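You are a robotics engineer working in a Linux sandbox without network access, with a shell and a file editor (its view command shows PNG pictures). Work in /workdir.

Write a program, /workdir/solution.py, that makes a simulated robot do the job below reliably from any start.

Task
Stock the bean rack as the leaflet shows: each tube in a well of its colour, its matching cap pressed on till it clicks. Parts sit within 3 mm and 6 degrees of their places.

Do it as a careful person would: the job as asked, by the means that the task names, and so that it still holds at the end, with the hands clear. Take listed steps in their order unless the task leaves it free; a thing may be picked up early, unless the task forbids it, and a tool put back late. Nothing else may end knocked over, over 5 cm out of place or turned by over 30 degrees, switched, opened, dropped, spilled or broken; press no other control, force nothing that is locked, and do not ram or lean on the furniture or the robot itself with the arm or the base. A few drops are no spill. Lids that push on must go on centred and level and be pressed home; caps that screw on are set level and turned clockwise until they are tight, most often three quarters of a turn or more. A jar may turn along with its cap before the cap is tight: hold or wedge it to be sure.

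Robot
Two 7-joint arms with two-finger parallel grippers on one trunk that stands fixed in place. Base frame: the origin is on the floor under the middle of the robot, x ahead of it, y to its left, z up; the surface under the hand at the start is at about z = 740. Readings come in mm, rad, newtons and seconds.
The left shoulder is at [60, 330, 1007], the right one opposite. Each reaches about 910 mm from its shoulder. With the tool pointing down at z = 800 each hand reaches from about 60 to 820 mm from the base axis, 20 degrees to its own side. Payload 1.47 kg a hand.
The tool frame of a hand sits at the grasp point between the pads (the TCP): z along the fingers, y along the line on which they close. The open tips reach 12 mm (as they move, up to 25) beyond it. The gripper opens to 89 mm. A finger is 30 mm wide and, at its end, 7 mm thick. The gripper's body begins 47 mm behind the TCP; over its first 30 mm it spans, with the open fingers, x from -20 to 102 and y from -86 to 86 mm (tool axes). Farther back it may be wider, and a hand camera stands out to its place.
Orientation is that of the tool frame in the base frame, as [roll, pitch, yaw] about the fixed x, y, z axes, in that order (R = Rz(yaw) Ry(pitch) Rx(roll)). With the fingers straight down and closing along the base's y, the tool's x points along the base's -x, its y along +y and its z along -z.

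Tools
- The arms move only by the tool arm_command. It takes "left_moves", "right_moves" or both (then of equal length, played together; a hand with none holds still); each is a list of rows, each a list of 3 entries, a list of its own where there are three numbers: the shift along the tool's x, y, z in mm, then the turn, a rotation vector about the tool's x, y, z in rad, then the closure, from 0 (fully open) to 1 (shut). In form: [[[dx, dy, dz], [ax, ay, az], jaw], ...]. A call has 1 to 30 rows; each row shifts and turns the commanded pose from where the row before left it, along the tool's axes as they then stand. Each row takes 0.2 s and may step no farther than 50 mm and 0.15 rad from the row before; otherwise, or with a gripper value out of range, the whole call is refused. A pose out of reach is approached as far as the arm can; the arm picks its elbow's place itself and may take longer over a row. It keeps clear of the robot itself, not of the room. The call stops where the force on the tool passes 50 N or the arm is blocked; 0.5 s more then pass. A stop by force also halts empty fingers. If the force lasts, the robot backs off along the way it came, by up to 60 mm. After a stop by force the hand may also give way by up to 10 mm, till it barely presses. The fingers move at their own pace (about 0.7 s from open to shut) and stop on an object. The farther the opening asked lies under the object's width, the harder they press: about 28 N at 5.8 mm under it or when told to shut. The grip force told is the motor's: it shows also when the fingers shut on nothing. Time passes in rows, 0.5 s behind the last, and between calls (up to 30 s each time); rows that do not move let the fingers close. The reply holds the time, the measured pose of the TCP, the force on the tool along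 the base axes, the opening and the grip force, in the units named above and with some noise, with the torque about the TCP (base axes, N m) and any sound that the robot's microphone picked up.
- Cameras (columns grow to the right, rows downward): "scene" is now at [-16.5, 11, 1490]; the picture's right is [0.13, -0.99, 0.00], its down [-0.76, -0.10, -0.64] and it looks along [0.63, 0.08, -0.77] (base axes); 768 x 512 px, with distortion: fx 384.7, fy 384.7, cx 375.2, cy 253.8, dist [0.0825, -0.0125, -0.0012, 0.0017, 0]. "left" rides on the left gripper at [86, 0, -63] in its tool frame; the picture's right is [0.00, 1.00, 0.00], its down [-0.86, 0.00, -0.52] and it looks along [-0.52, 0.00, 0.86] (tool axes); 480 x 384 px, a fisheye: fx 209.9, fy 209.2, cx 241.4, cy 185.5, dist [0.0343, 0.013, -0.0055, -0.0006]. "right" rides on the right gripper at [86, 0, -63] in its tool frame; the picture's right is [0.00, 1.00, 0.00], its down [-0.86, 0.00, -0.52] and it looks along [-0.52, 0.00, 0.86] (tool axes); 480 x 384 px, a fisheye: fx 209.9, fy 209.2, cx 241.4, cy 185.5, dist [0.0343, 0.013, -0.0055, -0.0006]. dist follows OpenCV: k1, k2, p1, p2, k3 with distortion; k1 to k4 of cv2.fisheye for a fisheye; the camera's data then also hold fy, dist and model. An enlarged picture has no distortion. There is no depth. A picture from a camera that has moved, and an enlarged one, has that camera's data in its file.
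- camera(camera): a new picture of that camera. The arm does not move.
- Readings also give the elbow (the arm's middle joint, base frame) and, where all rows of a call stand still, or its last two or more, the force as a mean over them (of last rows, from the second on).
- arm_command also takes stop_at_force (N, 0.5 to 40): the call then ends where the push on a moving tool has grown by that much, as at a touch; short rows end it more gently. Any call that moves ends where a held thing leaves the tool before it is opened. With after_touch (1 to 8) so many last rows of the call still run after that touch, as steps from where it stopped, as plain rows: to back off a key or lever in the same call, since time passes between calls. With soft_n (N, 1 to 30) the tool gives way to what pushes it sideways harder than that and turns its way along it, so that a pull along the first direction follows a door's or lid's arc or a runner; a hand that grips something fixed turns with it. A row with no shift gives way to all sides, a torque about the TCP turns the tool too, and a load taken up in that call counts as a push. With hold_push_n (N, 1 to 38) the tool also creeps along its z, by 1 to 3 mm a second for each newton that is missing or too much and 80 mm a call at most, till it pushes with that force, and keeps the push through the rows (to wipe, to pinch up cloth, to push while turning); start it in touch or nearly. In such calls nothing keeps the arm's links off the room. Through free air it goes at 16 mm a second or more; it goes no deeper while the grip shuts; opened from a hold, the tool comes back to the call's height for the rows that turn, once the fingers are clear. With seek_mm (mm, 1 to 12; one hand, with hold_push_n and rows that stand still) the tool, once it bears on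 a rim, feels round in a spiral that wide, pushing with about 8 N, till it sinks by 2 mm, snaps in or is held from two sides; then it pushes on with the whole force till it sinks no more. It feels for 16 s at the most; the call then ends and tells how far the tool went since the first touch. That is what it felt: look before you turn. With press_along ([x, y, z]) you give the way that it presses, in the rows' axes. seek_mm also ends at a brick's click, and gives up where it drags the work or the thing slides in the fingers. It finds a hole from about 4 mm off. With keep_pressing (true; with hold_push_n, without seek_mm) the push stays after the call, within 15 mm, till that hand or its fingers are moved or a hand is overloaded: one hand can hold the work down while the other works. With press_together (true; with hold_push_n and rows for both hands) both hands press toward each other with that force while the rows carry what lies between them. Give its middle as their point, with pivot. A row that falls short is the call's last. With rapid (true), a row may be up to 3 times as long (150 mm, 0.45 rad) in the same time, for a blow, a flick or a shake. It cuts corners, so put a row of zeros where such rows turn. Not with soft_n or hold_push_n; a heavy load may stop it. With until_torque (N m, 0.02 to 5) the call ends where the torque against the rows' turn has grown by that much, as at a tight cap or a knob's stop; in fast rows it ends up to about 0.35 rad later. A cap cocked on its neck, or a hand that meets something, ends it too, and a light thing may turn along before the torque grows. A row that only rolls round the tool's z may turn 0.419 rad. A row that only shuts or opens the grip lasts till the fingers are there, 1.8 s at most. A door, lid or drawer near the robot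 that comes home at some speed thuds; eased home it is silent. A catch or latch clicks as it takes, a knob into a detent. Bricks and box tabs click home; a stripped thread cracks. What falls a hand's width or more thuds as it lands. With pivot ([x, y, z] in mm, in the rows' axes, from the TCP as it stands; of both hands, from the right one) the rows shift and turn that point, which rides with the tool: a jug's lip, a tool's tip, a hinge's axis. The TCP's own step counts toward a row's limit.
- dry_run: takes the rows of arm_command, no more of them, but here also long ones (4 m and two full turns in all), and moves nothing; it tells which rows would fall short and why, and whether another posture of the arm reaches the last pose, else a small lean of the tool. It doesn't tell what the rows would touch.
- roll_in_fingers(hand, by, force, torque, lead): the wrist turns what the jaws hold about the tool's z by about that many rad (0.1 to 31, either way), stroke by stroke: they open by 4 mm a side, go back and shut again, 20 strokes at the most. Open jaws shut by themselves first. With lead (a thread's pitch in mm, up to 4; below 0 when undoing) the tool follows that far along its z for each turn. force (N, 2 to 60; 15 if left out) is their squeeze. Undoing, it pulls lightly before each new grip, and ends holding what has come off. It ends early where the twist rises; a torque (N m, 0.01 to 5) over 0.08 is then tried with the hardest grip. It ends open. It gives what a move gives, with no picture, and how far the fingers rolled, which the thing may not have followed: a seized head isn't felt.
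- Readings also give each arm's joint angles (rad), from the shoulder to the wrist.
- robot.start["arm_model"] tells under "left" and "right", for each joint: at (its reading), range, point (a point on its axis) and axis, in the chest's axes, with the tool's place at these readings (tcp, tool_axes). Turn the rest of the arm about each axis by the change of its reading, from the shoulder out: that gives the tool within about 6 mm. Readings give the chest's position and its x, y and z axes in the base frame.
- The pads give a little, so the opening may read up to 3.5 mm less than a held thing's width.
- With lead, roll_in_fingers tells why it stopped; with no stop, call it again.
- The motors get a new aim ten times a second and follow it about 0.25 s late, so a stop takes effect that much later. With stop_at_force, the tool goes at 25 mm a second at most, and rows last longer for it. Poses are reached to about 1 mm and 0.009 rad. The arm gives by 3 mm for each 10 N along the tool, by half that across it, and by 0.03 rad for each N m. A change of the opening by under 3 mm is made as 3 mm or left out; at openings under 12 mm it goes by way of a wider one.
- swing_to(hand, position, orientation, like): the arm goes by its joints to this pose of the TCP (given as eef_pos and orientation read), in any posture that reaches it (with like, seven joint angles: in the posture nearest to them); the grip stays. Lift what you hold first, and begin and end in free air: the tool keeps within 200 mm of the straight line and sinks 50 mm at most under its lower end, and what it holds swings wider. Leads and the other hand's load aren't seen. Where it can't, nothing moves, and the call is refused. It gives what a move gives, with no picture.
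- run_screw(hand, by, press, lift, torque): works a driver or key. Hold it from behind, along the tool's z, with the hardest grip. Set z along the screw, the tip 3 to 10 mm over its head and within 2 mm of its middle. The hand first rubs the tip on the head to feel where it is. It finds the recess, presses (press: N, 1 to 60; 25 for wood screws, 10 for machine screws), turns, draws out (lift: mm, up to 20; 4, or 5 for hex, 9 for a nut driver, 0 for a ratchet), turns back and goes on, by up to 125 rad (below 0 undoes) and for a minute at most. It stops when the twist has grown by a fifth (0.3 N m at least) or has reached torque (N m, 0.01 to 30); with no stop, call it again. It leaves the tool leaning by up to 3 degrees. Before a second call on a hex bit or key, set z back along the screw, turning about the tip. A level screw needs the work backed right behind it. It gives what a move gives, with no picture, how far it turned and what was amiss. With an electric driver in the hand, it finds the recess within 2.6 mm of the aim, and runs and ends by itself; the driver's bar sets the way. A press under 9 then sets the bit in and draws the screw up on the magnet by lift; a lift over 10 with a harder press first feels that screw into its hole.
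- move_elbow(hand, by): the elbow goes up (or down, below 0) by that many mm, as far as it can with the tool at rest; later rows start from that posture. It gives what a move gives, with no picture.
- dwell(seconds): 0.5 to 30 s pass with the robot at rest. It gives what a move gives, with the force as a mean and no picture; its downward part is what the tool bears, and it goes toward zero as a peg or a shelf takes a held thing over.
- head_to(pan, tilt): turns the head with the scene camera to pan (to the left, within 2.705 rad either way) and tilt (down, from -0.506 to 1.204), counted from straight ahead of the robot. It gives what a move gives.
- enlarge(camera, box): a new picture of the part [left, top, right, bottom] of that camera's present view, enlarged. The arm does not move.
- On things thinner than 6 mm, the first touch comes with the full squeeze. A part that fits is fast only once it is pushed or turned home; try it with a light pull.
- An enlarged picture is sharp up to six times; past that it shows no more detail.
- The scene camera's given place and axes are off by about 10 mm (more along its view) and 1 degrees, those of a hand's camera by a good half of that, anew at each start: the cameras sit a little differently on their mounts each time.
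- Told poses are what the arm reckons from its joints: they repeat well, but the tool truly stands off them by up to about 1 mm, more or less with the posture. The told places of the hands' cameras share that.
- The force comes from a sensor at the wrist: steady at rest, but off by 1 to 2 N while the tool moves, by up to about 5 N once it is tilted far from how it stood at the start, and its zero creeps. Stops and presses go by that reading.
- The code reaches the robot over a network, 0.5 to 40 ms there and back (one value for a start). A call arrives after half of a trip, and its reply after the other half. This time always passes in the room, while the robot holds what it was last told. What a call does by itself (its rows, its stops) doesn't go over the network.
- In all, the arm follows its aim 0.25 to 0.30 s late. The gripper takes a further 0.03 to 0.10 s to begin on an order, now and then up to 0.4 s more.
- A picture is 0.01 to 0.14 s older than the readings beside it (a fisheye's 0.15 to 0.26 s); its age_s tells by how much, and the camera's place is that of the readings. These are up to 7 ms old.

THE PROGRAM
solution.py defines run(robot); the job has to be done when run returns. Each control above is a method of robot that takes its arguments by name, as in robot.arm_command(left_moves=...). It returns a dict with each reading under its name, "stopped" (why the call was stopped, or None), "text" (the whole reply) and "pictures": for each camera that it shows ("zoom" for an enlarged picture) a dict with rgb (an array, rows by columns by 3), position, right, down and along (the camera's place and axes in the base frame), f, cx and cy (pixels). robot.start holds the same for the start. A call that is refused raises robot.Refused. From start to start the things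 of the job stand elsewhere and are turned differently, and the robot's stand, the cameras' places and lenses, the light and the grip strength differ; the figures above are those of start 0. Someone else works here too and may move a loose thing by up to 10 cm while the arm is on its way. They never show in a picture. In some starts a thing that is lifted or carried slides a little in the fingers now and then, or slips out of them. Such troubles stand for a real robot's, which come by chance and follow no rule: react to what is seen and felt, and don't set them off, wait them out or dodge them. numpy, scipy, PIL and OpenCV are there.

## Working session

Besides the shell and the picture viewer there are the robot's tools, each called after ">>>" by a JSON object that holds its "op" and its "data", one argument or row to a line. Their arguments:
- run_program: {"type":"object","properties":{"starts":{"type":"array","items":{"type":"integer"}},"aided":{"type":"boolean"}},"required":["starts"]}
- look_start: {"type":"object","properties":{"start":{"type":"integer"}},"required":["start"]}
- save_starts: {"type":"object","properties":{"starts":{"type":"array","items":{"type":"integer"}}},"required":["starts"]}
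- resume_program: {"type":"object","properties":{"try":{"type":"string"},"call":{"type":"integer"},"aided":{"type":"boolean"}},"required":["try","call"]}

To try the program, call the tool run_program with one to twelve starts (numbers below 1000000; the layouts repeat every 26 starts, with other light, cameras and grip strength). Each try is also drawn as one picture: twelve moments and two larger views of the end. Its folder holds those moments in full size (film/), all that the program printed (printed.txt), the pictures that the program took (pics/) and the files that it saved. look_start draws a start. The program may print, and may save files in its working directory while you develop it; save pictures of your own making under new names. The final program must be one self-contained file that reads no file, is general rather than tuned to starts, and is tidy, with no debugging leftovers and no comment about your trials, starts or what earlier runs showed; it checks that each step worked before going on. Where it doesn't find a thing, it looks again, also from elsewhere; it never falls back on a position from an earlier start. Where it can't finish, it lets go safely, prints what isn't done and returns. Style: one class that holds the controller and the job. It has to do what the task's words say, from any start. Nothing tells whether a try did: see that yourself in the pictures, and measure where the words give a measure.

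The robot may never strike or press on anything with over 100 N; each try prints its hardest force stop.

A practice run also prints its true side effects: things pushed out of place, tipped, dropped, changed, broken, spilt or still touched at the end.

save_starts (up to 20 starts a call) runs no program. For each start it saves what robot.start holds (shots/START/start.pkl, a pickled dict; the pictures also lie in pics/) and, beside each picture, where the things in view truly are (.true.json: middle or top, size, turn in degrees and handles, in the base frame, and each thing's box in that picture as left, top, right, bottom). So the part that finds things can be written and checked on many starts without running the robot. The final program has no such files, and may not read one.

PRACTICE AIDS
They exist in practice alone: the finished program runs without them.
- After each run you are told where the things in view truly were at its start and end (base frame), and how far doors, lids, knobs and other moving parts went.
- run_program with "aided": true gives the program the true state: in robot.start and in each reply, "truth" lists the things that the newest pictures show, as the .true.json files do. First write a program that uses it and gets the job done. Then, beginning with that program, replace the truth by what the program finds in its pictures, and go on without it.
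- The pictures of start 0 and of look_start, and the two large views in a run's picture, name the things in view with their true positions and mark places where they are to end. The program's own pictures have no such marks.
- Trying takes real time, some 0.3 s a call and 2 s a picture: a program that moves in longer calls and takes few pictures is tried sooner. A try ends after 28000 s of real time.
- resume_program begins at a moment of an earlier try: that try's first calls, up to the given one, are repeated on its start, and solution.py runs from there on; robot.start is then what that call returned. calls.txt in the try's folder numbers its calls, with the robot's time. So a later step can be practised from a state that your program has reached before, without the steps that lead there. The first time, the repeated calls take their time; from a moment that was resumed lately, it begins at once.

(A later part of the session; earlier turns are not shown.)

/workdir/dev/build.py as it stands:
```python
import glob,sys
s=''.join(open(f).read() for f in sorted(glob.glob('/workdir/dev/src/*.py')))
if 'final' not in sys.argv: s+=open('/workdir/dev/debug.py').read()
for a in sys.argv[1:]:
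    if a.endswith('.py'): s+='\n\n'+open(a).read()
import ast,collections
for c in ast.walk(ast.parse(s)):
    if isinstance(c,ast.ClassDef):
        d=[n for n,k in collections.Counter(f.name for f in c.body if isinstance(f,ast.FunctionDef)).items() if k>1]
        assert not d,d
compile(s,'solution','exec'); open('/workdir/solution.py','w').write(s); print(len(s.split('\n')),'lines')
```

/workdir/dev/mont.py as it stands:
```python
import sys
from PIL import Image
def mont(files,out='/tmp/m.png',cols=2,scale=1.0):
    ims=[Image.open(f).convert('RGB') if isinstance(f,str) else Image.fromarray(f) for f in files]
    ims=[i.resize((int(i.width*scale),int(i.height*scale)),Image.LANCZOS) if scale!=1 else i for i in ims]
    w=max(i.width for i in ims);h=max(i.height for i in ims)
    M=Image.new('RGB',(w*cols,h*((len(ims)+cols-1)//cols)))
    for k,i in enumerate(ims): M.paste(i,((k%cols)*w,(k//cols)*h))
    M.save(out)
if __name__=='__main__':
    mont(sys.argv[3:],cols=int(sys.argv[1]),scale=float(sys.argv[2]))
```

```bash
cd /workdir/dev && echo "" >> src/10_camera.py && python3 build.py final && cp ../solution.py final_v19.py && grep -n -B2 "# -----" ../solution.py | head -60; tail -22 ../solution.py
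```

```text
1874 lines
193-        return np.array(self.reading[hand + "_eef_pos"]), axes
194-
195:    # ------------------------------------------------------------------ pictures
--
346-        return mask > 0
347-
348:    # ------------------------------------------------------------------ fitting outlines to edges
--
396-        return origin, axes, shares
397-
398:    # ------------------------------------------------------------------ the rack, the leaflet and the table
--
595-        self.bare_table = 2 * cv2.distanceTransform(np.pad(wood, 1).astype(np.uint8), cv2.DIST_L2, 5)[1:-1, 1:-1]
596-
597:    # ------------------------------------------------------------------ the parts
--
897-                self.loose.append(part)
898-
899:    # ------------------------------------------------------------------ room for the hand
--
976-        return np.max(terrain[-1][self.cells(points)] - points[..., 2], axis=-1)
977-
978:    # ------------------------------------------------------------------ reach
--
1021-        return joints, np.where((np.abs(error).max(axis=1) < 0.01) & (spare + reserve > 0), costs, np.inf)
1022-
1023:    # ------------------------------------------------------------------ grasps
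--
1285-        return min((plan for plan in plans if np.isfinite(plan.cost)), key=lambda plan: plan.cost, default=None)
1286-
1287:    # ------------------------------------------------------------------ moving
--
1444-        return np.arctan2(point[1] - SHOULDER[1] * SIDE[hand], point[0] - SHOULDER[0])
1445-
1446:    # ------------------------------------------------------------------ looking around
--
1567-        return part if part.shares.max() > 0.4 and np.linalg.norm(part.base - seat.base) < 4 else None
1568-
1569:    # ------------------------------------------------------------------ handling
--
1797-        self.clicked.add(well)
1798-
1799:    # ------------------------------------------------------------------ the job
                    self.survey()
                action(*arguments)
                return True
            except (RuntimeError, ValueError, cv2.error, self.robot.Refused) as trouble:
                print("Setback:", trouble)
        return False

    def run(self):
        if self.persist(self.get_ready, look_again=False) and self.persist(self.survey, look_again=False):
            self.persist(self.draw_rack_near)
            for _ in range(2):
                filled = all(self.done(*seat) or self.persist(self.stock, *seat) for seat in SEATS)
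                self.persist(self.review if filled else self.survey, look_again=filled)
                if all(self.done(*seat) for seat in SEATS):
                    break
        self.persist(self.withdraw, look_again=False)
        undone = [f"{kind} at well {well}" for kind, well in SEATS if not self.done(kind, well)]
        print("Not done: " + ", ".join(undone) if undone else "The rack is stocked.")


def run(robot):
    BeanRackStocker(robot).run()
```

>>> {"op": "run_program", "data": {
  "starts": [105,107,110,111,113,115]
}}

```text
start 105: the program ran to its end; ended at 1655 s after 1317 calls; force stops 0; side effects: none; picture: runs/034_start105/film.png
truly, at the start (base frame, mm): tube rack middle [599.0, 147.0, 763.0], turned 3.0 degrees; bean tube middle [631.0, 454.0, 799.0], turned -91.0 degrees; bean tube middle [677.0, 500.0, 799.0], turned 166.0 degrees; bean tube middle [462.0, 552.0, 755.0], turned -94.0 degrees; bean tube middle [724.0, 349.0, 799.0], turned 154.0 degrees; bean tube middle [602.0, 505.0, 799.0], turned 129.0 degrees; bean tube middle [722.0, 628.0, 755.0], turned 180.0 degrees; bean tube middle [543.0, 283.0, 755.0], turned 176.0 degrees; dosing funnel middle [442.0, -110.0, 763.0], turned 116.0 degrees; bean mister middle [531.0, 433.0, 796.0], turned 86.0 degrees; tube cap middle [647.0, -102.0, 758.0], turned -11.0 degrees; tube cap middle [620.0, -217.0, 758.0], turned -55.0 degrees; tube cap middle [548.0, -23.0, 758.0], turned 172.0 degrees; tube cap middle [546.0, -227.0, 756.0], turned 43.0 degrees; tube cap middle [716.0, -221.0, 754.0], turned -132.0 degrees; tube cap middle [664.0, -41.0, 758.0], turned -5.0 degrees
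truly, at the end (base frame, mm): tube rack middle [599.0, 147.0, 763.0], turned 3.0 degrees; bean tube middle [517.0, 170.0, 817.0], turned -88.0 degrees; bean tube middle [571.0, 173.0, 817.0], turned 139.0 degrees; bean tube middle [549.0, 112.0, 800.0], turned -115.0 degrees; bean tube middle [679.0, 180.0, 817.0], turned 141.0 degrees; bean tube middle [625.0, 177.0, 817.0], turned 98.0 degrees; bean tube middle [602.0, 119.0, 799.0], turned -175.0 degrees; bean tube middle [521.0, 130.0, 794.0], turned -99.0 degrees; dosing funnel middle [442.0, -110.0, 763.0], turned 116.0 degrees; bean mister middle [531.0, 433.0, 796.0], turned 86.0 degrees; tube cap middle [679.0, 180.0, 862.0], turned 33.0 degrees; tube cap middle [620.0, -217.0, 758.0], turned -55.0 degrees; tube cap middle [625.0, 177.0, 862.0], turned 126.0 degrees; tube cap middle [517.0, 170.0, 862.0], turned -102.0 degrees; tube cap middle [716.0, -221.0, 754.0], turned -132.0 degrees; tube cap middle [664.0, -41.0, 758.0], turned -5.0 degrees
Setback: the red tube is no longer where it was
Setback: the blue tube slipped out of the fingers
Setback: no room to take a blue tube
Setback: no room to take a blue tube
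Setback: no room to take a blue tube
Setback: no room to take a blue tube
Setback: no room to take a blue tube
Setback: no room to take a blue tube
Setback: no room to take a blue tube
Setback: no room to take a blue tube
Setback: no room to take a blue tube
Setback: no room to take a blue tube
Setback: no room to take a blue tube
Not done: tube at well 7, cap at well 5, cap at well 6, cap at well 7, mister at well 4, funnel at well 8

start 107: the program ran to its end; ended at 1726 s after 1421 calls; force stops 0; side effects: none; picture: runs/034_start107/film.png
truly, at the start (base frame, mm): tube rack middle [688.0, 11.0, 763.0], turned -3.0 degrees; bean tube middle [617.0, 212.0, 799.0], turned 116.0 degrees; bean tube middle [745.0, 368.0, 799.0], turned 25.0 degrees; bean tube middle [681.0, 482.0, 755.0], turned -179.0 degrees; bean tube middle [779.0, 108.0, 755.0], turned 36.0 degrees; bean tube middle [764.0, 201.0, 799.0], turned 77.0 degrees; bean tube middle [528.0, 412.0, 755.0], turned 91.0 degrees; bean tube middle [748.0, 262.0, 799.0], turned 180.0 degrees; dosing funnel middle [560.0, -249.0, 763.0], turned -26.0 degrees; bean mister middle [628.0, 299.0, 796.0], turned 37.0 degrees; tube cap middle [809.0, -172.0, 758.0], turned -131.0 degrees; tube cap middle [727.0, -155.0, 758.0], turned -84.0 degrees; tube cap middle [710.0, -332.0, 758.0], turned -90.0 degrees; tube cap middle [591.0, -378.0, 753.0], turned 177.0 degrees; tube cap middle [640.0, -151.0, 758.0], turned -2.0 degrees; tube cap middle [772.0, -334.0, 758.0], turned 39.0 degrees
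truly, at the end (base frame, mm): tube rack middle [656.0, 3.0, 763.0], turned -18.0 degrees; bean tube middle [588.0, 54.0, 817.0], turned 102.0 degrees; bean tube middle [639.0, 37.0, 817.0], turned -5.0 degrees; bean tube middle [596.0, -7.0, 799.0], turned 175.0 degrees; bean tube middle [648.0, -23.0, 799.0], turned 174.0 degrees; bean tube middle [690.0, 21.0, 817.0], turned 33.0 degrees; bean tube middle [742.0, 5.0, 817.0], turned 42.0 degrees; bean tube middle [699.0, -41.0, 799.0], turned 15.0 degrees; dosing funnel middle [750.0, -57.0, 773.0], turned -13.0 degrees; bean mister middle [545.0, 9.0, 796.0], turned 39.0 degrees; tube cap middle [648.0, -23.0, 844.0], turned -129.0 degrees; tube cap middle [699.0, -41.0, 844.0], turned -98.0 degrees; tube cap middle [596.0, -7.0, 844.0], turned -93.0 degrees; tube cap middle [588.0, 54.0, 862.0], turned 178.0 degrees; tube cap middle [690.0, 21.0, 862.0], turned 88.0 degrees; tube cap middle [742.0, 5.0, 862.0], turned 80.0 degrees
Setback: the green tube is no longer where it was
The rack is stocked.

start 110: the program ran to its end; ended at 1679 s after 1420 calls; force stops 0; side effects: none; picture: runs/034_start110/film.png
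truly, at the start (base frame, mm): tube rack middle [551.0, 62.0, 763.0], turned 179.0 degrees; bean tube middle [735.0, 536.0, 755.0], turned -6.0 degrees; bean tube middle [784.0, 305.0, 755.0], turned -91.0 degrees; bean tube middle [509.0, 451.0, 799.0], turned -34.0 degrees; bean tube middle [562.0, 359.0, 799.0], turned -60.0 degrees; bean tube middle [563.0, 540.0, 755.0], turned 1.0 degrees; bean tube middle [609.0, 288.0, 799.0], turned 27.0 degrees; bean tube middle [643.0, 373.0, 799.0], turned 86.0 degrees; dosing funnel middle [466.0, -200.0, 760.0], turned 81.0 degrees; bean mister middle [502.0, 329.0, 796.0], turned -26.0 degrees; tube cap middle [711.0, -229.0, 758.0], turned -14.0 degrees; tube cap middle [627.0, -146.0, 758.0], turned 171.0 degrees; tube cap middle [593.0, -295.0, 758.0], turned -101.0 degrees; tube cap middle [545.0, -122.0, 758.0], turned 13.0 degrees; tube cap middle [714.0, -302.0, 758.0], turned -85.0 degrees; tube cap middle [680.0, -103.0, 758.0], turned 6.0 degrees
truly, at the end (base frame, mm): tube rack middle [551.0, 62.0, 763.0], turned 179.0 degrees; bean tube middle [552.0, 90.0, 799.0], turned -167.0 degrees; bean tube middle [498.0, 91.0, 799.0], turned 160.0 degrees; bean tube middle [524.0, 34.0, 817.0], turned -78.0 degrees; bean tube middle [632.0, 33.0, 817.0], turned -87.0 degrees; bean tube middle [606.0, 89.0, 799.0], turned -1.0 degrees; bean tube middle [470.0, 36.0, 817.0], turned -1.0 degrees; bean tube middle [578.0, 34.0, 817.0], turned 58.0 degrees; dosing funnel middle [443.0, 91.0, 773.0], turned 83.0 degrees; bean mister middle [659.0, 88.0, 796.0], turned -17.0 degrees; tube cap middle [552.0, 90.0, 844.0], turned 1.0 degrees; tube cap middle [498.0, 91.0, 844.0], turned 176.0 degrees; tube cap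 middle [524.0, 34.0, 862.0], turned -134.0 degrees; tube cap middle [632.0, 33.0, 862.0], turned -1.0 degrees; tube cap middle [606.0, 89.0, 844.0], turned -32.0 degrees; tube cap middle [470.0, 36.0, 862.0], turned 34.0 degrees
Setback: the green cap is no longer where it was
Setback: the blue tube slipped out of the fingers
Setback: the blue tube slipped out of the fingers
The rack is stocked.

start 111: the program ran to its end; ended at 1398 s after 1220 calls; force stops 0; side effects: none; picture: runs/034_start111/film.png
truly, at the start (base frame, mm): tube rack middle [594.0, 150.0, 763.0], turned 138.0 degrees; bean tube middle [641.0, 586.0, 755.0], turned -4.0 degrees; bean tube middle [659.0, 517.0, 799.0], turned 22.0 degrees; bean tube middle [540.0, 482.0, 799.0], turned -90.0 degrees; bean tube middle [680.0, 338.0, 799.0], turned -90.0 degrees; bean tube middle [570.0, 345.0, 799.0], turned 89.0 degrees; bean tube middle [782.0, 414.0, 755.0], turned 89.0 degrees; bean tube middle [441.0, 324.0, 755.0], turned 90.0 degrees; dosing funnel middle [524.0, -155.0, 773.0], turned -103.0 degrees; bean mister middle [536.0, 411.0, 796.0], turned 159.0 degrees; tube cap middle [693.0, -150.0, 758.0], turned 28.0 degrees; tube cap middle [727.0, -216.0, 758.0], turned -36.0 degrees; tube cap middle [619.0, -231.0, 758.0], turned -86.0 degrees; tube cap middle [519.0, -262.0, 758.0], turned 23.0 degrees; tube cap middle [501.0, -58.0, 755.0], turned 39.0 degrees; tube cap middle [704.0, -57.0, 758.0], turned 103.0 degrees
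truly, at the end (base frame, mm): tube rack middle [594.0, 150.0, 763.0], turned 138.0 degrees; bean tube middle [515.0, 182.0, 817.0], turned 161.0 degrees; bean tube middle [595.0, 111.0, 817.0], turned -5.0 degrees; bean tube middle [556.0, 147.0, 817.0], turned -119.0 degrees; bean tube middle [636.0, 75.0, 817.0], turned -117.0 degrees; bean tube middle [653.0, 135.0, 799.0], turned 120.0 degrees; bean tube middle [613.0, 170.0, 799.0], turned -2.0 degrees; bean tube middle [573.0, 206.0, 799.0], turned -93.0 degrees; dosing funnel middle [533.0, 242.0, 773.0], turned -123.0 degrees; bean mister middle [693.0, 99.0, 796.0], turned 135.0 degrees; tube cap middle [515.0, 182.0, 862.0], turned 87.0 degrees; tube cap middle [573.0, 206.0, 844.0], turned -4.0 degrees; tube cap middle [653.0, 135.0, 844.0], turned -103.0 degrees; tube cap middle [636.0, 75.0, 862.0], turned -6.0 degrees; tube cap middle [556.0, 147.0, 862.0], turned 36.0 degrees; tube cap middle [613.0, 170.0, 844.0], turned 73.0 degrees
The rack is stocked.

start 113: the program ran to its end; ended at 1441 s after 1251 calls; force stops 0; side effects: none; picture: runs/034_start113/film.png
truly, at the start (base frame, mm): tube rack middle [608.0, -34.0, 763.0], turned -9.0 degrees; bean tube middle [572.0, 258.0, 799.0], turned 114.0 degrees; bean tube middle [492.0, 378.0, 755.0], turned -97.0 degrees; bean tube middle [597.0, 330.0, 799.0], turned -94.0 degrees; bean tube middle [681.0, 157.0, 799.0], turned -36.0 degrees; bean tube middle [603.0, 157.0, 799.0], turned -26.0 degrees; bean tube middle [848.0, 417.0, 755.0], turned 174.0 degrees; bean tube middle [640.0, 427.0, 755.0], turned -1.0 degrees; dosing funnel middle [591.0, -295.0, 773.0], turned 61.0 degrees; bean mister middle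 [754.0, 146.0, 796.0], turned 169.0 degrees; tube cap middle [759.0, -324.0, 758.0], turned 95.0 degrees; tube cap middle [615.0, -210.0, 758.0], turned -13.0 degrees; tube cap middle [648.0, -428.0, 755.0], turned -68.0 degrees; tube cap middle [667.0, -348.0, 758.0], turned -24.0 degrees; tube cap middle [729.0, -400.0, 758.0], turned -105.0 degrees; tube cap middle [763.0, -199.0, 755.0], turned 4.0 degrees
truly, at the end (base frame, mm): tube rack middle [609.0, -34.0, 763.0], turned -9.0 degrees; bean tube middle [534.0, 6.0, 817.0], turned 97.0 degrees; bean tube middle [587.0, -2.0, 817.0], turned 176.0 degrees; bean tube middle [640.0, -11.0, 817.0], turned -127.0 degrees; bean tube middle [693.0, -19.0, 817.0], turned -50.0 degrees; bean tube middle [551.0, -53.0, 799.0], turned -101.0 degrees; bean tube middle [604.0, -62.0, 799.0], turned 70.0 degrees; bean tube middle [657.0, -70.0, 799.0], turned -124.0 degrees; dosing funnel middle [710.0, -80.0, 773.0], turned 29.0 degrees; bean mister middle [498.0, -44.0, 796.0], turned -176.0 degrees; tube cap middle [693.0, -19.0, 862.0], turned 140.0 degrees; tube cap middle [657.0, -70.0, 844.0], turned 62.0 degrees; tube cap middle [640.0, -11.0, 862.0], turned 52.0 degrees; tube cap middle [534.0, 6.0, 862.0], turned -25.0 degrees; tube cap middle [551.0, -53.0, 844.0], turned -149.0 degrees; tube cap middle [604.0, -62.0, 844.0], turned 84.0 degrees
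The rack is stocked.

start 115: the program ran to its end; ended at 1397 s after 1244 calls; force stops 0; side effects: none; picture: runs/034_start115/film.png
truly, at the start (base frame, mm): tube rack middle [706.0, 34.0, 763.0], turned -92.0 degrees; bean tube middle [684.0, 482.0, 755.0], turned -178.0 degrees; bean tube middle [767.0, 477.0, 755.0], turned -180.0 degrees; bean tube middle [766.0, 331.0, 799.0], turned -127.0 degrees; bean tube middle [686.0, 345.0, 799.0], turned 7.0 degrees; bean tube middle [672.0, 275.0, 799.0], turned 98.0 degrees; bean tube middle [568.0, 211.0, 799.0], turned -127.0 degrees; bean tube middle [607.0, 320.0, 799.0], turned 115.0 degrees; dosing funnel middle [494.0, -233.0, 763.0], turned -136.0 degrees; bean mister middle [498.0, 377.0, 755.0], turned -89.0 degrees; tube cap middle [758.0, -259.0, 758.0], turned 93.0 degrees; tube cap middle [676.0, -142.0, 756.0], turned 97.0 degrees; tube cap middle [660.0, -332.0, 758.0], turned -90.0 degrees; tube cap middle [682.0, -262.0, 758.0], turned -64.0 degrees; tube cap middle [730.0, -332.0, 758.0], turned -90.0 degrees; tube cap middle [730.0, -188.0, 758.0], turned -90.0 degrees
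truly, at the end (base frame, mm): tube rack middle [706.0, 34.0, 763.0], turned -92.0 degrees; bean tube middle [678.0, 35.0, 799.0], turned 15.0 degrees; bean tube middle [677.0, -19.0, 799.0], turned -69.0 degrees; bean tube middle [680.0, 89.0, 799.0], turned -143.0 degrees; bean tube middle [731.0, -48.0, 817.0], turned -21.0 degrees; bean tube middle [734.0, 6.0, 817.0], turned 23.0 degrees; bean tube middle [737.0, 114.0, 817.0], turned -125.0 degrees; bean tube middle [735.0, 60.0, 817.0], turned 41.0 degrees; dosing funnel middle [676.0, -73.0, 773.0], turned -165.0 degrees; bean mister middle [682.0, 143.0, 796.0], turned -113.0 degrees; tube cap middle [678.0, 35.0, 844.0], turned 152.0 degrees; tube cap middle [677.0, -19.0, 844.0], turned -101.0 degrees; tube cap middle [734.0, 6.0, 862.0], turned -31.0 degrees; tube cap middle [737.0, 114.0, 862.0], turned 67.0 degrees; tube cap middle [680.0, 89.0, 844.0], turned -32.0 degrees; tube cap middle [731.0, -48.0, 862.0], turned -46.0 degrees
The rack is stocked.
```

View /workdir/runs/034_start105/film.png

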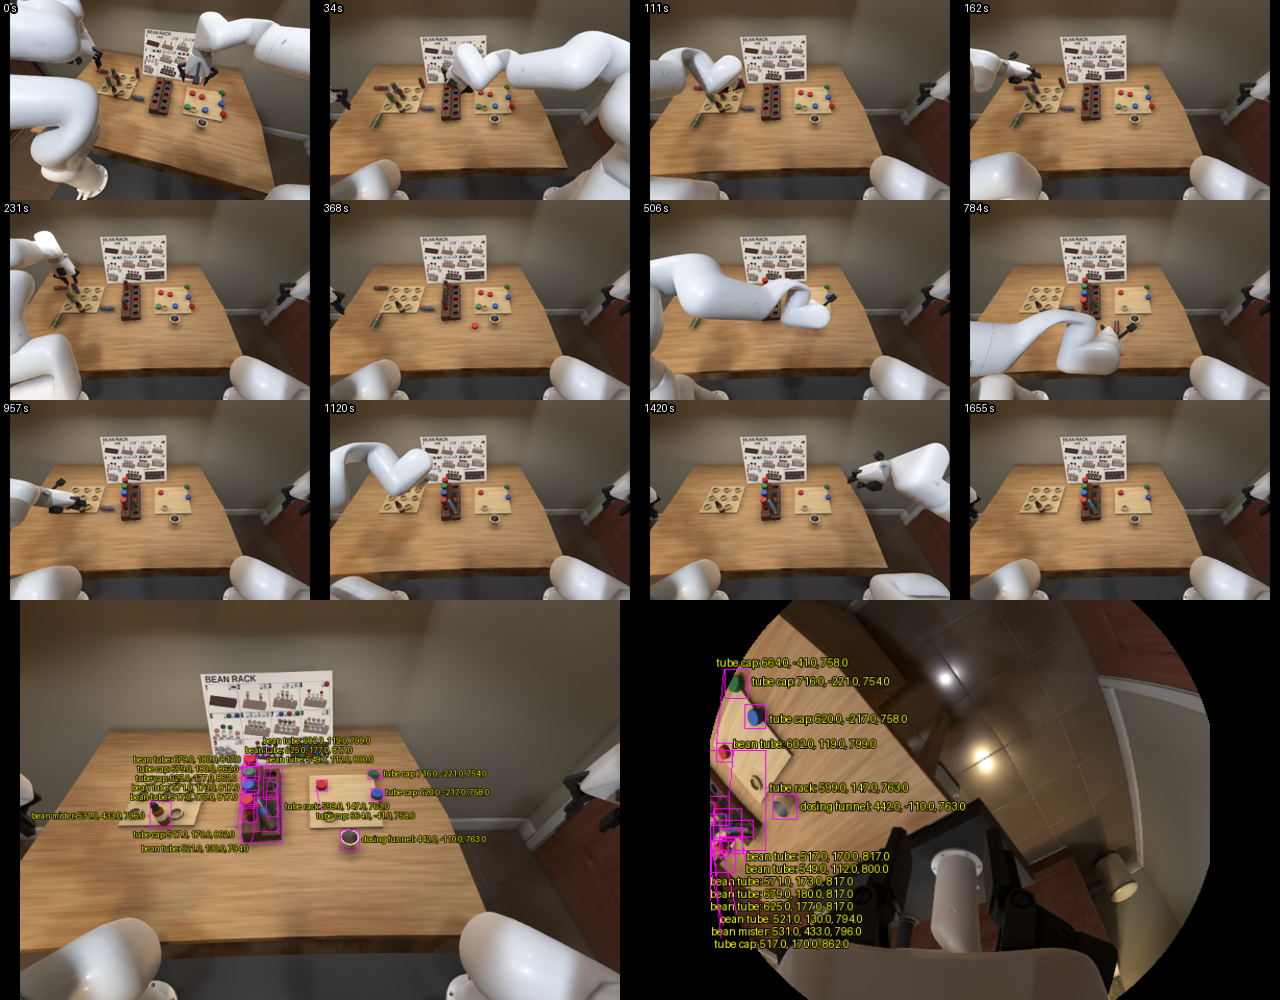

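```bash
cd /workdir; ls runs/034_start105 runs/034_start105/film; ls runs/034_start105/pics | wc -l; for s in 107 110 111 113 115; do rm -rf runs/034_start$s/pics; done; head -5 runs/034_start105/calls.txt | cut -c1-300; wc -l runs/034_start105/calls.txt
```

```text
runs/034_start105:
calls.txt
film
film.png
pics
printed.txt
solution.py

runs/034_start105/film:
00_0s.png
01_34s.png
02_111s.png
03_162s.png
04_231s.png
05_368s.png
06_506s.png
07_784s.png
08_957s.png
09_1120s.png
10_1420s.png
11_1655s.png
1300
1 3.7 s swing_to
2 7.4 s swing_to
3 8.6 s head_to
4 8.6 s camera
5 9.6 s dwell
1317 runs/034_start105/calls.txt
```

```bash
cd /workdir/runs/034_start105 && ls pics | sed -n '880,1010p' | tr '\n' ' '; echo; awk '$2>940 && $2<1130' calls.txt | tr '\n' ';' | cut -c1-6000; cat /workdir/dev/debug.py; cat /workdir/dev/dump.py /workdir/dev/off.py; ls /workdir/dev
```

```text
487_zoom.png 488_zoom.json 488_zoom.png 492_zoom.json 492_zoom.png 508_zoom.json 508_zoom.png 509_zoom.json 509_zoom.png 510_zoom.json 510_zoom.png 511_zoom.json 511_zoom.png 515_zoom.json 515_zoom.png 516_zoom.json 516_zoom.png 517_zoom.json 517_zoom.png 518_zoom.json 518_zoom.png 522_zoom.json 522_zoom.png 526_zoom.json 526_zoom.png 534_zoom.json 534_zoom.png 536_zoom.json 536_zoom.png 540_zoom.json 540_zoom.png 541_zoom.json 541_zoom.png 542_zoom.json 542_zoom.png 543_zoom.json 543_zoom.png 550_zoom.json 550_zoom.png 551_zoom.json 551_zoom.png 552_zoom.json 552_zoom.png 553_zoom.json 553_zoom.png 557_zoom.json 557_zoom.png 569_zoom.json 569_zoom.png 570_zoom.json 570_zoom.png 571_zoom.json 571_zoom.png 572_zoom.json 572_zoom.png 575_zoom.json 575_zoom.png 576_zoom.json 576_zoom.png 577_zoom.json 577_zoom.png 578_zoom.json 578_zoom.png 582_zoom.json 582_zoom.png 587_zoom.json 587_zoom.png 594_zoom.json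 594_zoom.png 596_zoom.json 596_zoom.png 600_zoom.json 600_zoom.png 601_zoom.json 601_zoom.png 602_zoom.json 602_zoom.png 603_zoom.json 603_zoom.png 614_zoom.json 614_zoom.png 615_zoom.json 615_zoom.png 616_zoom.json 616_zoom.png 617_zoom.json 617_zoom.png 621_zoom.json 621_zoom.png 635_zoom.json 635_zoom.png 636_zoom.json 636_zoom.png 637_zoom.json 637_zoom.png 638_zoom.json 638_zoom.png 641_zoom.json 641_zoom.png 642_zoom.json 642_zoom.png 643_zoom.json 643_zoom.png 644_zoom.json 644_zoom.png 648_zoom.json 648_zoom.png 651_zoom.json 651_zoom.png 659_zoom.json 659_zoom.png 667_zoom.json 667_zoom.png 668_zoom.json 668_zoom.png 669_zoom.json 669_zoom.png 670_zoom.json 670_zoom.png 673_zoom.json 673_zoom.png 674_zoom.json 674_zoom.png 675_zoom.json 675_zoom.png 676_zoom.json 676_zoom.png 680_zoom.json 680_zoom.png 684_zoom.json 684_zoom.png 
832 941.4 s arm_command;833 943.1 s arm_command;834 945.8 s arm_command;835 946.7 s arm_command;836 948.5 s arm_command;837 949.6 s dwell;838 949.6 s enlarge;839 949.6 s enlarge;840 949.6 s enlarge;841 949.6 s enlarge;842 957.4 s swing_to;843 958.4 s dwell;844 958.4 s enlarge;845 958.4 s enlarge;846 958.4 s enlarge;847 958.4 s enlarge;848 961.4 s swing_to;849 962.4 s dwell;850 962.4 s enlarge;851 962.5 s enlarge;852 962.5 s enlarge;853 962.5 s enlarge;854 971.9 s swing_to;855 972.6 s arm_command;856 973.6 s dwell;857 973.6 s enlarge;858 974.8 s arm_command;859 975.5 s arm_command;860 976.7 s arm_command;861 977.7 s dwell;862 977.7 s enlarge;863 980.7 s arm_command;864 981.4 s arm_command;865 982.1 s arm_command;866 983.5 s arm_command;867 984.7 s arm_command;868 986.7 s arm_command;869 990.1 s arm_command;870 991.0 s arm_command;871 993.9 s swing_to;872 994.9 s dwell;873 994.9 s enlarge;874 994.9 s enlarge;875 994.9 s enlarge;876 995.0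 s enlarge;877 995.0 s enlarge;878 995.0 s enlarge;879 996.5 s dwell;880 996.5 s enlarge;881 999.5 s swing_to;882 1000.5 s dwell;883 1000.5 s enlarge;884 1000.5 s enlarge;885 1000.5 s enlarge;886 1000.5 s enlarge;887 1004.0 s swing_to;888 1005.0 s dwell;889 1005.1 s enlarge;890 1005.1 s enlarge;891 1005.1 s enlarge;892 1005.1 s enlarge;893 1007.0 s swing_to;894 1009.5 s swing_to;895 1010.5 s dwell;896 1010.5 s enlarge;897 1010.5 s enlarge;898 1010.5 s enlarge;899 1010.5 s enlarge;900 1013.1 s swing_to;901 1014.1 s dwell;902 1014.1 s enlarge;903 1014.1 s enlarge;904 1014.2 s enlarge;905 1014.2 s enlarge;906 1038.3 s swing_to;907 1040.9 s swing_to;908 1041.9 s dwell;909 1041.9 s enlarge;910 1041.9 s enlarge;911 1041.9 s enlarge;912 1042.0 s enlarge;913 1045.0 s swing_to;914 1046.0 s dwell;915 1046.0 s enlarge;916 1046.0 s enlarge;917 1046.1 s enlarge;918 1046.1 s enlarge;919 1062.6 s swing_to;920 1063.6 s dwell;921 1063.6 s enlarge;922 1063.7 s enlarge;923 1063.7 s enlarge;924 1063.7 s enlarge;925 1063.7 s enlarge;926 1063.7 s enlarge;927 1065.1 s dwell;928 1065.1 s enlarge;929 1067.2 s swing_to;930 1068.2 s dwell;931 1068.2 s enlarge;932 1068.2 s enlarge;933 1068.2 s enlarge;934 1068.2 s enlarge;935 1070.7 s swing_to;936 1071.7 s dwell;937 1071.7 s enlarge;938 1071.7 s enlarge;939 1071.7 s enlarge;940 1071.7 s enlarge;941 1073.5 s swing_to;942 1076.8 s swing_to;943 1077.8 s dwell;944 1077.8 s enlarge;945 1077.8 s enlarge;946 1077.9 s enlarge;947 1077.9 s enlarge;948 1080.8 s swing_to;949 1081.8 s dwell;950 1081.8 s enlarge;951 1081.8 s enlarge;952 1081.9 s enlarge;953 1081.9 s enlarge;954 1114.2 s swing_to;955 1115.2 s dwell;956 1115.2 s enlarge;957 1115.2 s enlarge;958 1115.2 s enlarge;959 1115.3 s enlarge;960 1115.3 s enlarge;961 1115.3 s enlarge;962 1116.8 s dwell;963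 1116.8 s enlarge;964 1119.7 s swing_to;965 1120.7 s dwell;966 1120.7 s enlarge;967 1120.7 s enlarge;968 1120.7 s enlarge;969 1120.8 s enlarge;970 1124.0 s swing_to;971 1125.0 s dwell;972 1125.0 s enlarge;973 1125.0 s enlarge;974 1125.0 s enlarge;975 1125.1 s enlarge;976 1127.4 s swing_to;


# ======================================================================== development only
import sys, time, pickle, traceback, os, resource
np.set_printoptions(precision=2, suppress=True, linewidth=170)
TRUE_KIND = {'bean tube': 'tube', 'tube cap': 'cap', 'bean mister': 'mister', 'dosing funnel': 'funnel'}
Base = BeanRackStocker


class Dev(Base):
    n = 0
    truth = []
    recent = []

    def log(self, *a):
        print('%4d %6.1f' % (self.n, self.reading['t']), *a)

    def call(self, control, **arguments):
        r = Base.call(self, control, **arguments)
        self.n += 1
        if r.get('truth') and r.get('pictures'):
            self.truth = r['truth']
        extra = [l for l in r['text'].split('\n') if l.startswith('heard')]
        if extra or (r['stopped'] and 'as much as was asked' not in r['stopped']):
            self.log('   !', control, r['stopped'], extra)
        return r

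    def brief(self, p):
        s = '%s %s t%.1f' % (self.name(p), p.base.round(1), np.degrees(angle_between(p.axis, UP)))
        if hasattr(p, 'shares'):
            s += ' sh%s' % p.shares
        c = p.base + p.axis * SHAPES[p.kind].height / 2
        ts = [t for t in self.truth if TRUE_KIND.get(t['name']) == p.kind and np.linalg.norm(c - t['centre']) < 20]
        if ts:
            s += ' err%s tt%s' % ((c - ts[0]['centre']).round(1), ts[0]['tilt'])
        return s

    def look(self, *a, **k):
        v = Base.look(self, *a, **k)
        v.n = self.n
        self.recent = self.recent[-3:] + [Record(camera=v.camera, told=v.told, f=v.f, centre=v.centre, n=v.n, maps={},
                                                 rgb=np.nan_to_num(v.rgb * 0.7).clip(0, 255).astype(np.uint8))]
        return v

    def dump(self, tag, last=1):
        state = {k: getattr(self, k) for k in 'rack rack_home leaflet boards collars loose mount held stocked clicked gains jaw parked setbacks'.split()}
        state['reading'] = {k: v for k, v in self.reading.items() if k not in ('pictures', 'arm_model')}
        if tag in ('survey', 'fail'):
            state['bare_table'] = self.bare_table
        views = [dict(v.__dict__, rgb=cv2.imencode('.png', v.rgb)[1]) for v in self.recent[len(self.recent) - last:]]
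        pickle.dump((state, views), open('s%04d_%s.pkl' % (self.n, tag), 'wb'))

    def overview(self):
        v = Base.overview(self)
        self.dump('overview', 2)
        return v

    def rack_moves(self):
        for m in Base.rack_moves(self):
            self.log('rack move', m[0], np.degrees(m[1]), 'at', self.rack.origin, np.degrees(np.arctan2(self.rack.axes[1, 0], self.rack.axes[0, 0])).round(1))
            yield m

    def calibrate(self, views):
        Base.calibrate(self, views)
        self.log('calibrated', self.rack.origin, np.degrees(np.arctan2(self.rack.axes[1, 0], self.rack.axes[0, 0])).round(1),
                 {c: m * [1, 1, 1, 1e3, 1e3, 1e3] for c, m in self.mount.items()})

    def survey(self):
        Base.survey(self)
        self.log('survey', len(self.loose), '+', len(self.stocked), 'boards', len(self.boards), len(self.collars), 'cpu %.0f rss %d' % (time.process_time(), resource.getrusage(resource.RUSAGE_SELF).ru_maxrss / 1024))
        if not self.stocked:
            for p in self.loose:
                print('      ', self.brief(p))
        self.dump('survey', 4)

    def stock(self, kind, well):
        self.log('=====', kind, well, 'try', self.setbacks, 'cpu %.0f rss %d' % (time.process_time(), resource.getrusage(resource.RUSAGE_SELF).ru_maxrss / 1024))
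        try:
            Base.stock(self, kind, well)
        except Exception as e:
            self.log('FAIL', kind, well, e)
            if not isinstance(e, RuntimeError):
                traceback.print_exc(file=sys.stdout)
            self.dump('fail', 4)
            raise

    def inspect(self, hand, part):
        self.dump('preinspect', 0)
        p = Base.inspect(self, hand, part)
        self.dump('inspect', 2)
        self.log('inspect', hand, self.brief(p), 'moved', (p.base - part.base).round(1), len(self.loose))
        return p

    def take(self, plan):
        g = plan.grasp
        self.log('take', plan.hand, 'cost %.1f lean %.0f tilt %.0f lift %.0f' % (plan.cost, np.degrees(np.arctan2(g.axis[0], -g.axis[2])),
                 np.degrees(angle_between(plan.axes[:, 2], -UP)), plan.lift), 'base', g.base.round(1), '->', plan.goal.base.round(), plan.goal.axis)
        Base.take(self, plan)
        self.log('   held', self.held[plan.hand].base, 'w', self.reading[plan.hand + '_grip_width'])

    def push(self, plan):
        self.log('push', plan.hand, self.brief(plan.part), 'cost %.1f' % plan.cost, plan.position, plan.shift)
        Base.push(self, plan)

    def measure(self, part, views, slack, reaches, slack_axes=np.eye(3)):
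        p = Base.measure(self, part, views, slack, reaches, slack_axes)
        who = sys._getframe(1).f_code.co_name
        if who in ('sight', 'aim', 'seen_at', 'measure_held') and slack[0] < 5:
            R = self.pose(views[0].camera)[1] if views[0].camera in SIDE else np.eye(3)
            self.log('   ', who, self.brief(p), 'dtool', (p.base - part.base) @ R, 'dang %.1f' % np.degrees(angle_between(p.axis, part.axis)))
            if who in ('sight', 'seen_at'):
                self.dump(who, len(views))
        return p

    def measure_held(self, hand, view):
        self.dump('held')
        before = self.held_part(hand)
        slid = Base.measure_held(self, hand, view)
        if slid:
            self.dump('slid', 2)
            self.log('    SLID from', self.brief(before), 'to', self.brief(self.held_part(hand)))
        return slid

    def fit(self, *a, **k):
        self.last_fit = Base.fit(self, *a, **k)
        return self.last_fit

    def follow_rack(self, view, *a):
        o, self.last_fit = self.rack.origin, None
        h = Base.follow_rack(self, view, *a)
        self.log('    rack', view.camera, (self.rack.origin - o)[:2], 'h %.2f' % h, self.last_fit and self.last_fit[2])
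        return h

    def follow(self, hand, P, A):
        t = self.reading['t']
        z = self.placed(self.hull_points(self.held[hand]), P, A)[..., 2].min(axis=1) - TABLE_Z
        try:
            Base.follow(self, hand, P, A)
        finally:
            self.log('    follow', 'dt %.1f' % (self.reading['t'] - t), 'z %.0f %.0f %.0f %.0f' % (z[0], z.min(), z.max(), z[-1]), 'err', self.pose(hand)[0] - P[-1], 'at', self.pose(hand)[0], 'q3 %.2f' % self.reading[hand + '_joint angles'][2])

    def lead(self, hand, end):
        r = Base.lead(self, hand, end)
        if not r:
            self.log('    lead False')
        return r

    def feel_in(self, hand, seat, put):
        self.seat_now = seat
        return Base.feel_in(self, hand, seat, put)

    def glide(self, hand, shift, axes=None, step=45.0, **options):
        who = sys._getframe(1).f_code.co_name
        before = self.held[hand] and self.held_part(hand).base
        r = Base.glide(self, hand, shift, axes, step, **options)
        if who == 'feel_in' and options:
            R = self.pose(hand)[1]
            d = self.held_part(hand).base - self.seat_now.base
            x = unit(R[:, 0] * [1, 1, 0])
            self.log('    tap', self.seat_now.kind, 'from', (before - self.seat_now.base)[:2], 'at', d, 'tool', np.array([d @ x, d @ np.cross(x, UP)]), bool(r),
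                     self.reading[hand + '_ft_force'], self.reading[hand + '_ft_torque'])
        if who in ('press', 'set_down', 'draw_rack_near', 'push'):
            self.log('    ' + who, self.pose(hand)[0], self.reading[hand + '_ft_force'], bool(r))
        return r


def run(robot):
    sys.stdout = open('out.txt', 'w', buffering=1)
    job = Dev(robot)
    try:
        job.run()
    except Exception:
        traceback.print_exc(file=sys.stdout)
        job.dump('fail', 4)
    job.log('END cpu %.0f rss %d' % (time.process_time(), resource.getrusage(resource.RUSAGE_SELF).ru_maxrss / 1024))
from off import *
import os
def load(path):
    """job with the dumped state, and its views"""
    s=int(os.path.dirname(path).split('start')[-1])
    st=s if os.path.exists(f'/workdir/shots/{s}/start.pkl') else s%26
    J=job(st if os.path.exists(f'/workdir/shots/{st}/start.pkl') else 0)
    state,views=pickle.load(open(path,'rb'))
    J.__dict__.update(state)
    if J.bare_table is None:
        fs=[f for f in sorted(glob.glob(os.path.dirname(path)+'/s*_survey.pkl')) if f<=path]
        if fs: J.bare_table=pickle.load(open(fs[-1],'rb'))[0]['bare_table']
    V=[]
    for v in views:
        rgb=cv2.imdecode(v['rgb'],1).astype(np.float32)/0.7
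        rgb[(rgb==0).all(axis=2)&(cv2.erode((rgb.sum(axis=2)==0).astype(np.uint8),np.ones((3,3)))>0)]=np.nan
        V.append(Record(**dict(v,rgb=rgb,maps={})))
    return J,V
def files(run,tag): return sorted(glob.glob(f'/workdir/runs/{run}/s*_{tag}.pkl'))
def crop(J,v,im,pts,size=420):
    p=J.project(v,pts); lo=np.maximum(p.min(0),0).astype(int); hi=np.maximum(p.max(0),lo+10).astype(int)
    c=im[lo[1]:hi[1],lo[0]:hi[0]]
    if min(c.shape[:2])<4: return np.zeros((size,size,3),np.uint8)
    k=size/max(c.shape[:2]); return cv2.resize(c,None,fx=k,fy=k,interpolation=cv2.INTER_AREA if k<1 else cv2.INTER_CUBIC)
import sys, glob, pickle, json, time; sys.path.insert(0,'/workdir/dev')
src=''.join(open(f).read() for f in sorted(glob.glob('/workdir/dev/src/*.py')))
exec(compile(src,'src','exec'))
open('/tmp/src.py','w').write(src)
np.set_printoptions(precision=2,suppress=True,linewidth=170)
from mont import mont
def job(start):
    r=Record(start=pickle.load(open(f'/workdir/shots/{start}/start.pkl','rb')),Refused=ValueError)
    return BeanRackStocker(r)
def truth(start):
    seen={}
    for c in ['scene','left','right']:
        for t in json.load(open(f'/workdir/shots/{start}/pics/000_{c}.true.json'))['things']: seen[(t['name'],tuple(t['centre']))]=t
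    return list(seen.values())
def undist(p):
    K=np.array([[p['f'],0,p['cx']],[0,p['fy'],p['cy']],[0,0,1]])
    return dict(p,rgb=cv2.undistort(p['rgb'],K,p['dist']))
def show(v): return np.clip(np.nan_to_num(v.rgb),0,255).astype(np.uint8).copy()
DOT=0
def draw(J,v,im,part,col=(0,255,255)):
    for u in J.project(v,np.vstack([q[0] for q in J.outline(part,part.base,part.axis,J.eye(v))]))[::2]:
        if np.abs(u).max()<5000: cv2.circle(im,(int(round(u[0])),int(round(u[1]))),DOT,col,-1)
    a,b=J.project(v,np.array([part.base,part.base+part.axis*SHAPES[part.kind].height])).clip(-5000,5000).round().astype(int)
    cv2.line(im,tuple(a),tuple(b),col,1); cv2.circle(im,tuple(b),2,col,-1)
base.py
build.py
cal.py
collect.py
collect2.py
collect3.py
collect4.py
debug.py
dump.py
ed.py
exp1.py
exp2.py
exp_base.py
exp_slip.py
final_v18.py
final_v19.py
geo.py
gripview.py
help.py
maps_test.py
mon.sh
mont.py
o1.py
o2.py
off.py
prof.py
src
src_v12
src_v15
src_v17
src_v18
t1.py
t10.py
t11.py
t12.py
t13.py
t14.py
t15.py
t16.py
t17.py
t18.py
t18a.py
t19.py
t2.py
t20.py
t21.py
t22.py
t23.py
t24.py
t25.py
t26.py
t27.py
t28.py
t29.py
t3.py
t30.py
t31.py
t32.py
t4.py
t40.py
t41.py
t42.py
t43.py
t44.py
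t45.py
t5.py
t6.py
t7.py
t8.py
t9.py
v1.py
v10.py
v11.py
v12.py
v2.py
v3.py
v4.py
v5.py
v6.py
v7.py
v8.py
v9.py
```

```bash
cd /workdir/runs/034_start105 && cat /workdir/dev/mont.py; python3 - <<'E'
import cv2,numpy as np,glob
def tile(ns):
    ims=[cv2.imread(f'pics/{n:03d}_zoom.png') for n in ns]
    ims=[cv2.resize(i,(400,330)) for i in ims]
    return np.hstack([np.vstack(ims[:2]),np.vstack(ims[2:])])
a=[tile(range(n,n+4)) for n in (896,902,909,915)]
cv2.imwrite('/tmp/m.png',np.vstack([np.hstack(a[:2]),np.hstack(a[2:])]))
E
```

```text
import sys
from PIL import Image
def mont(files,out='/tmp/m.png',cols=2,scale=1.0):
    ims=[Image.open(f).convert('RGB') if isinstance(f,str) else Image.fromarray(f) for f in files]
    ims=[i.resize((int(i.width*scale),int(i.height*scale)),Image.LANCZOS) if scale!=1 else i for i in ims]
    w=max(i.width for i in ims);h=max(i.height for i in ims)
    M=Image.new('RGB',(w*cols,h*((len(ims)+cols-1)//cols)))
    for k,i in enumerate(ims): M.paste(i,((k%cols)*w,(k//cols)*h))
    M.save(out)
if __name__=='__main__':
    mont(sys.argv[3:],cols=int(sys.argv[1]),scale=float(sys.argv[2]))[ WARN:0@0.033] global loadsave.cpp:275 findDecoder imread_('pics/898_zoom.png'): can't open/read file: check file path/integrity
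[ WARN:0@0.033] global loadsave.cpp:275 findDecoder imread_('pics/899_zoom.png'): can't open/read file: check file path/integrity
Traceback (most recent call last):
  File "<stdin>", line 6, in <module>
  File "<stdin>", line 4, in tile
cv2.error: OpenCV(4.12.0) /io/opencv/modules/imgproc/src/resize.cpp:4208: error: (-215:Assertion failed) !ssize.empty() in function 'resize'
```

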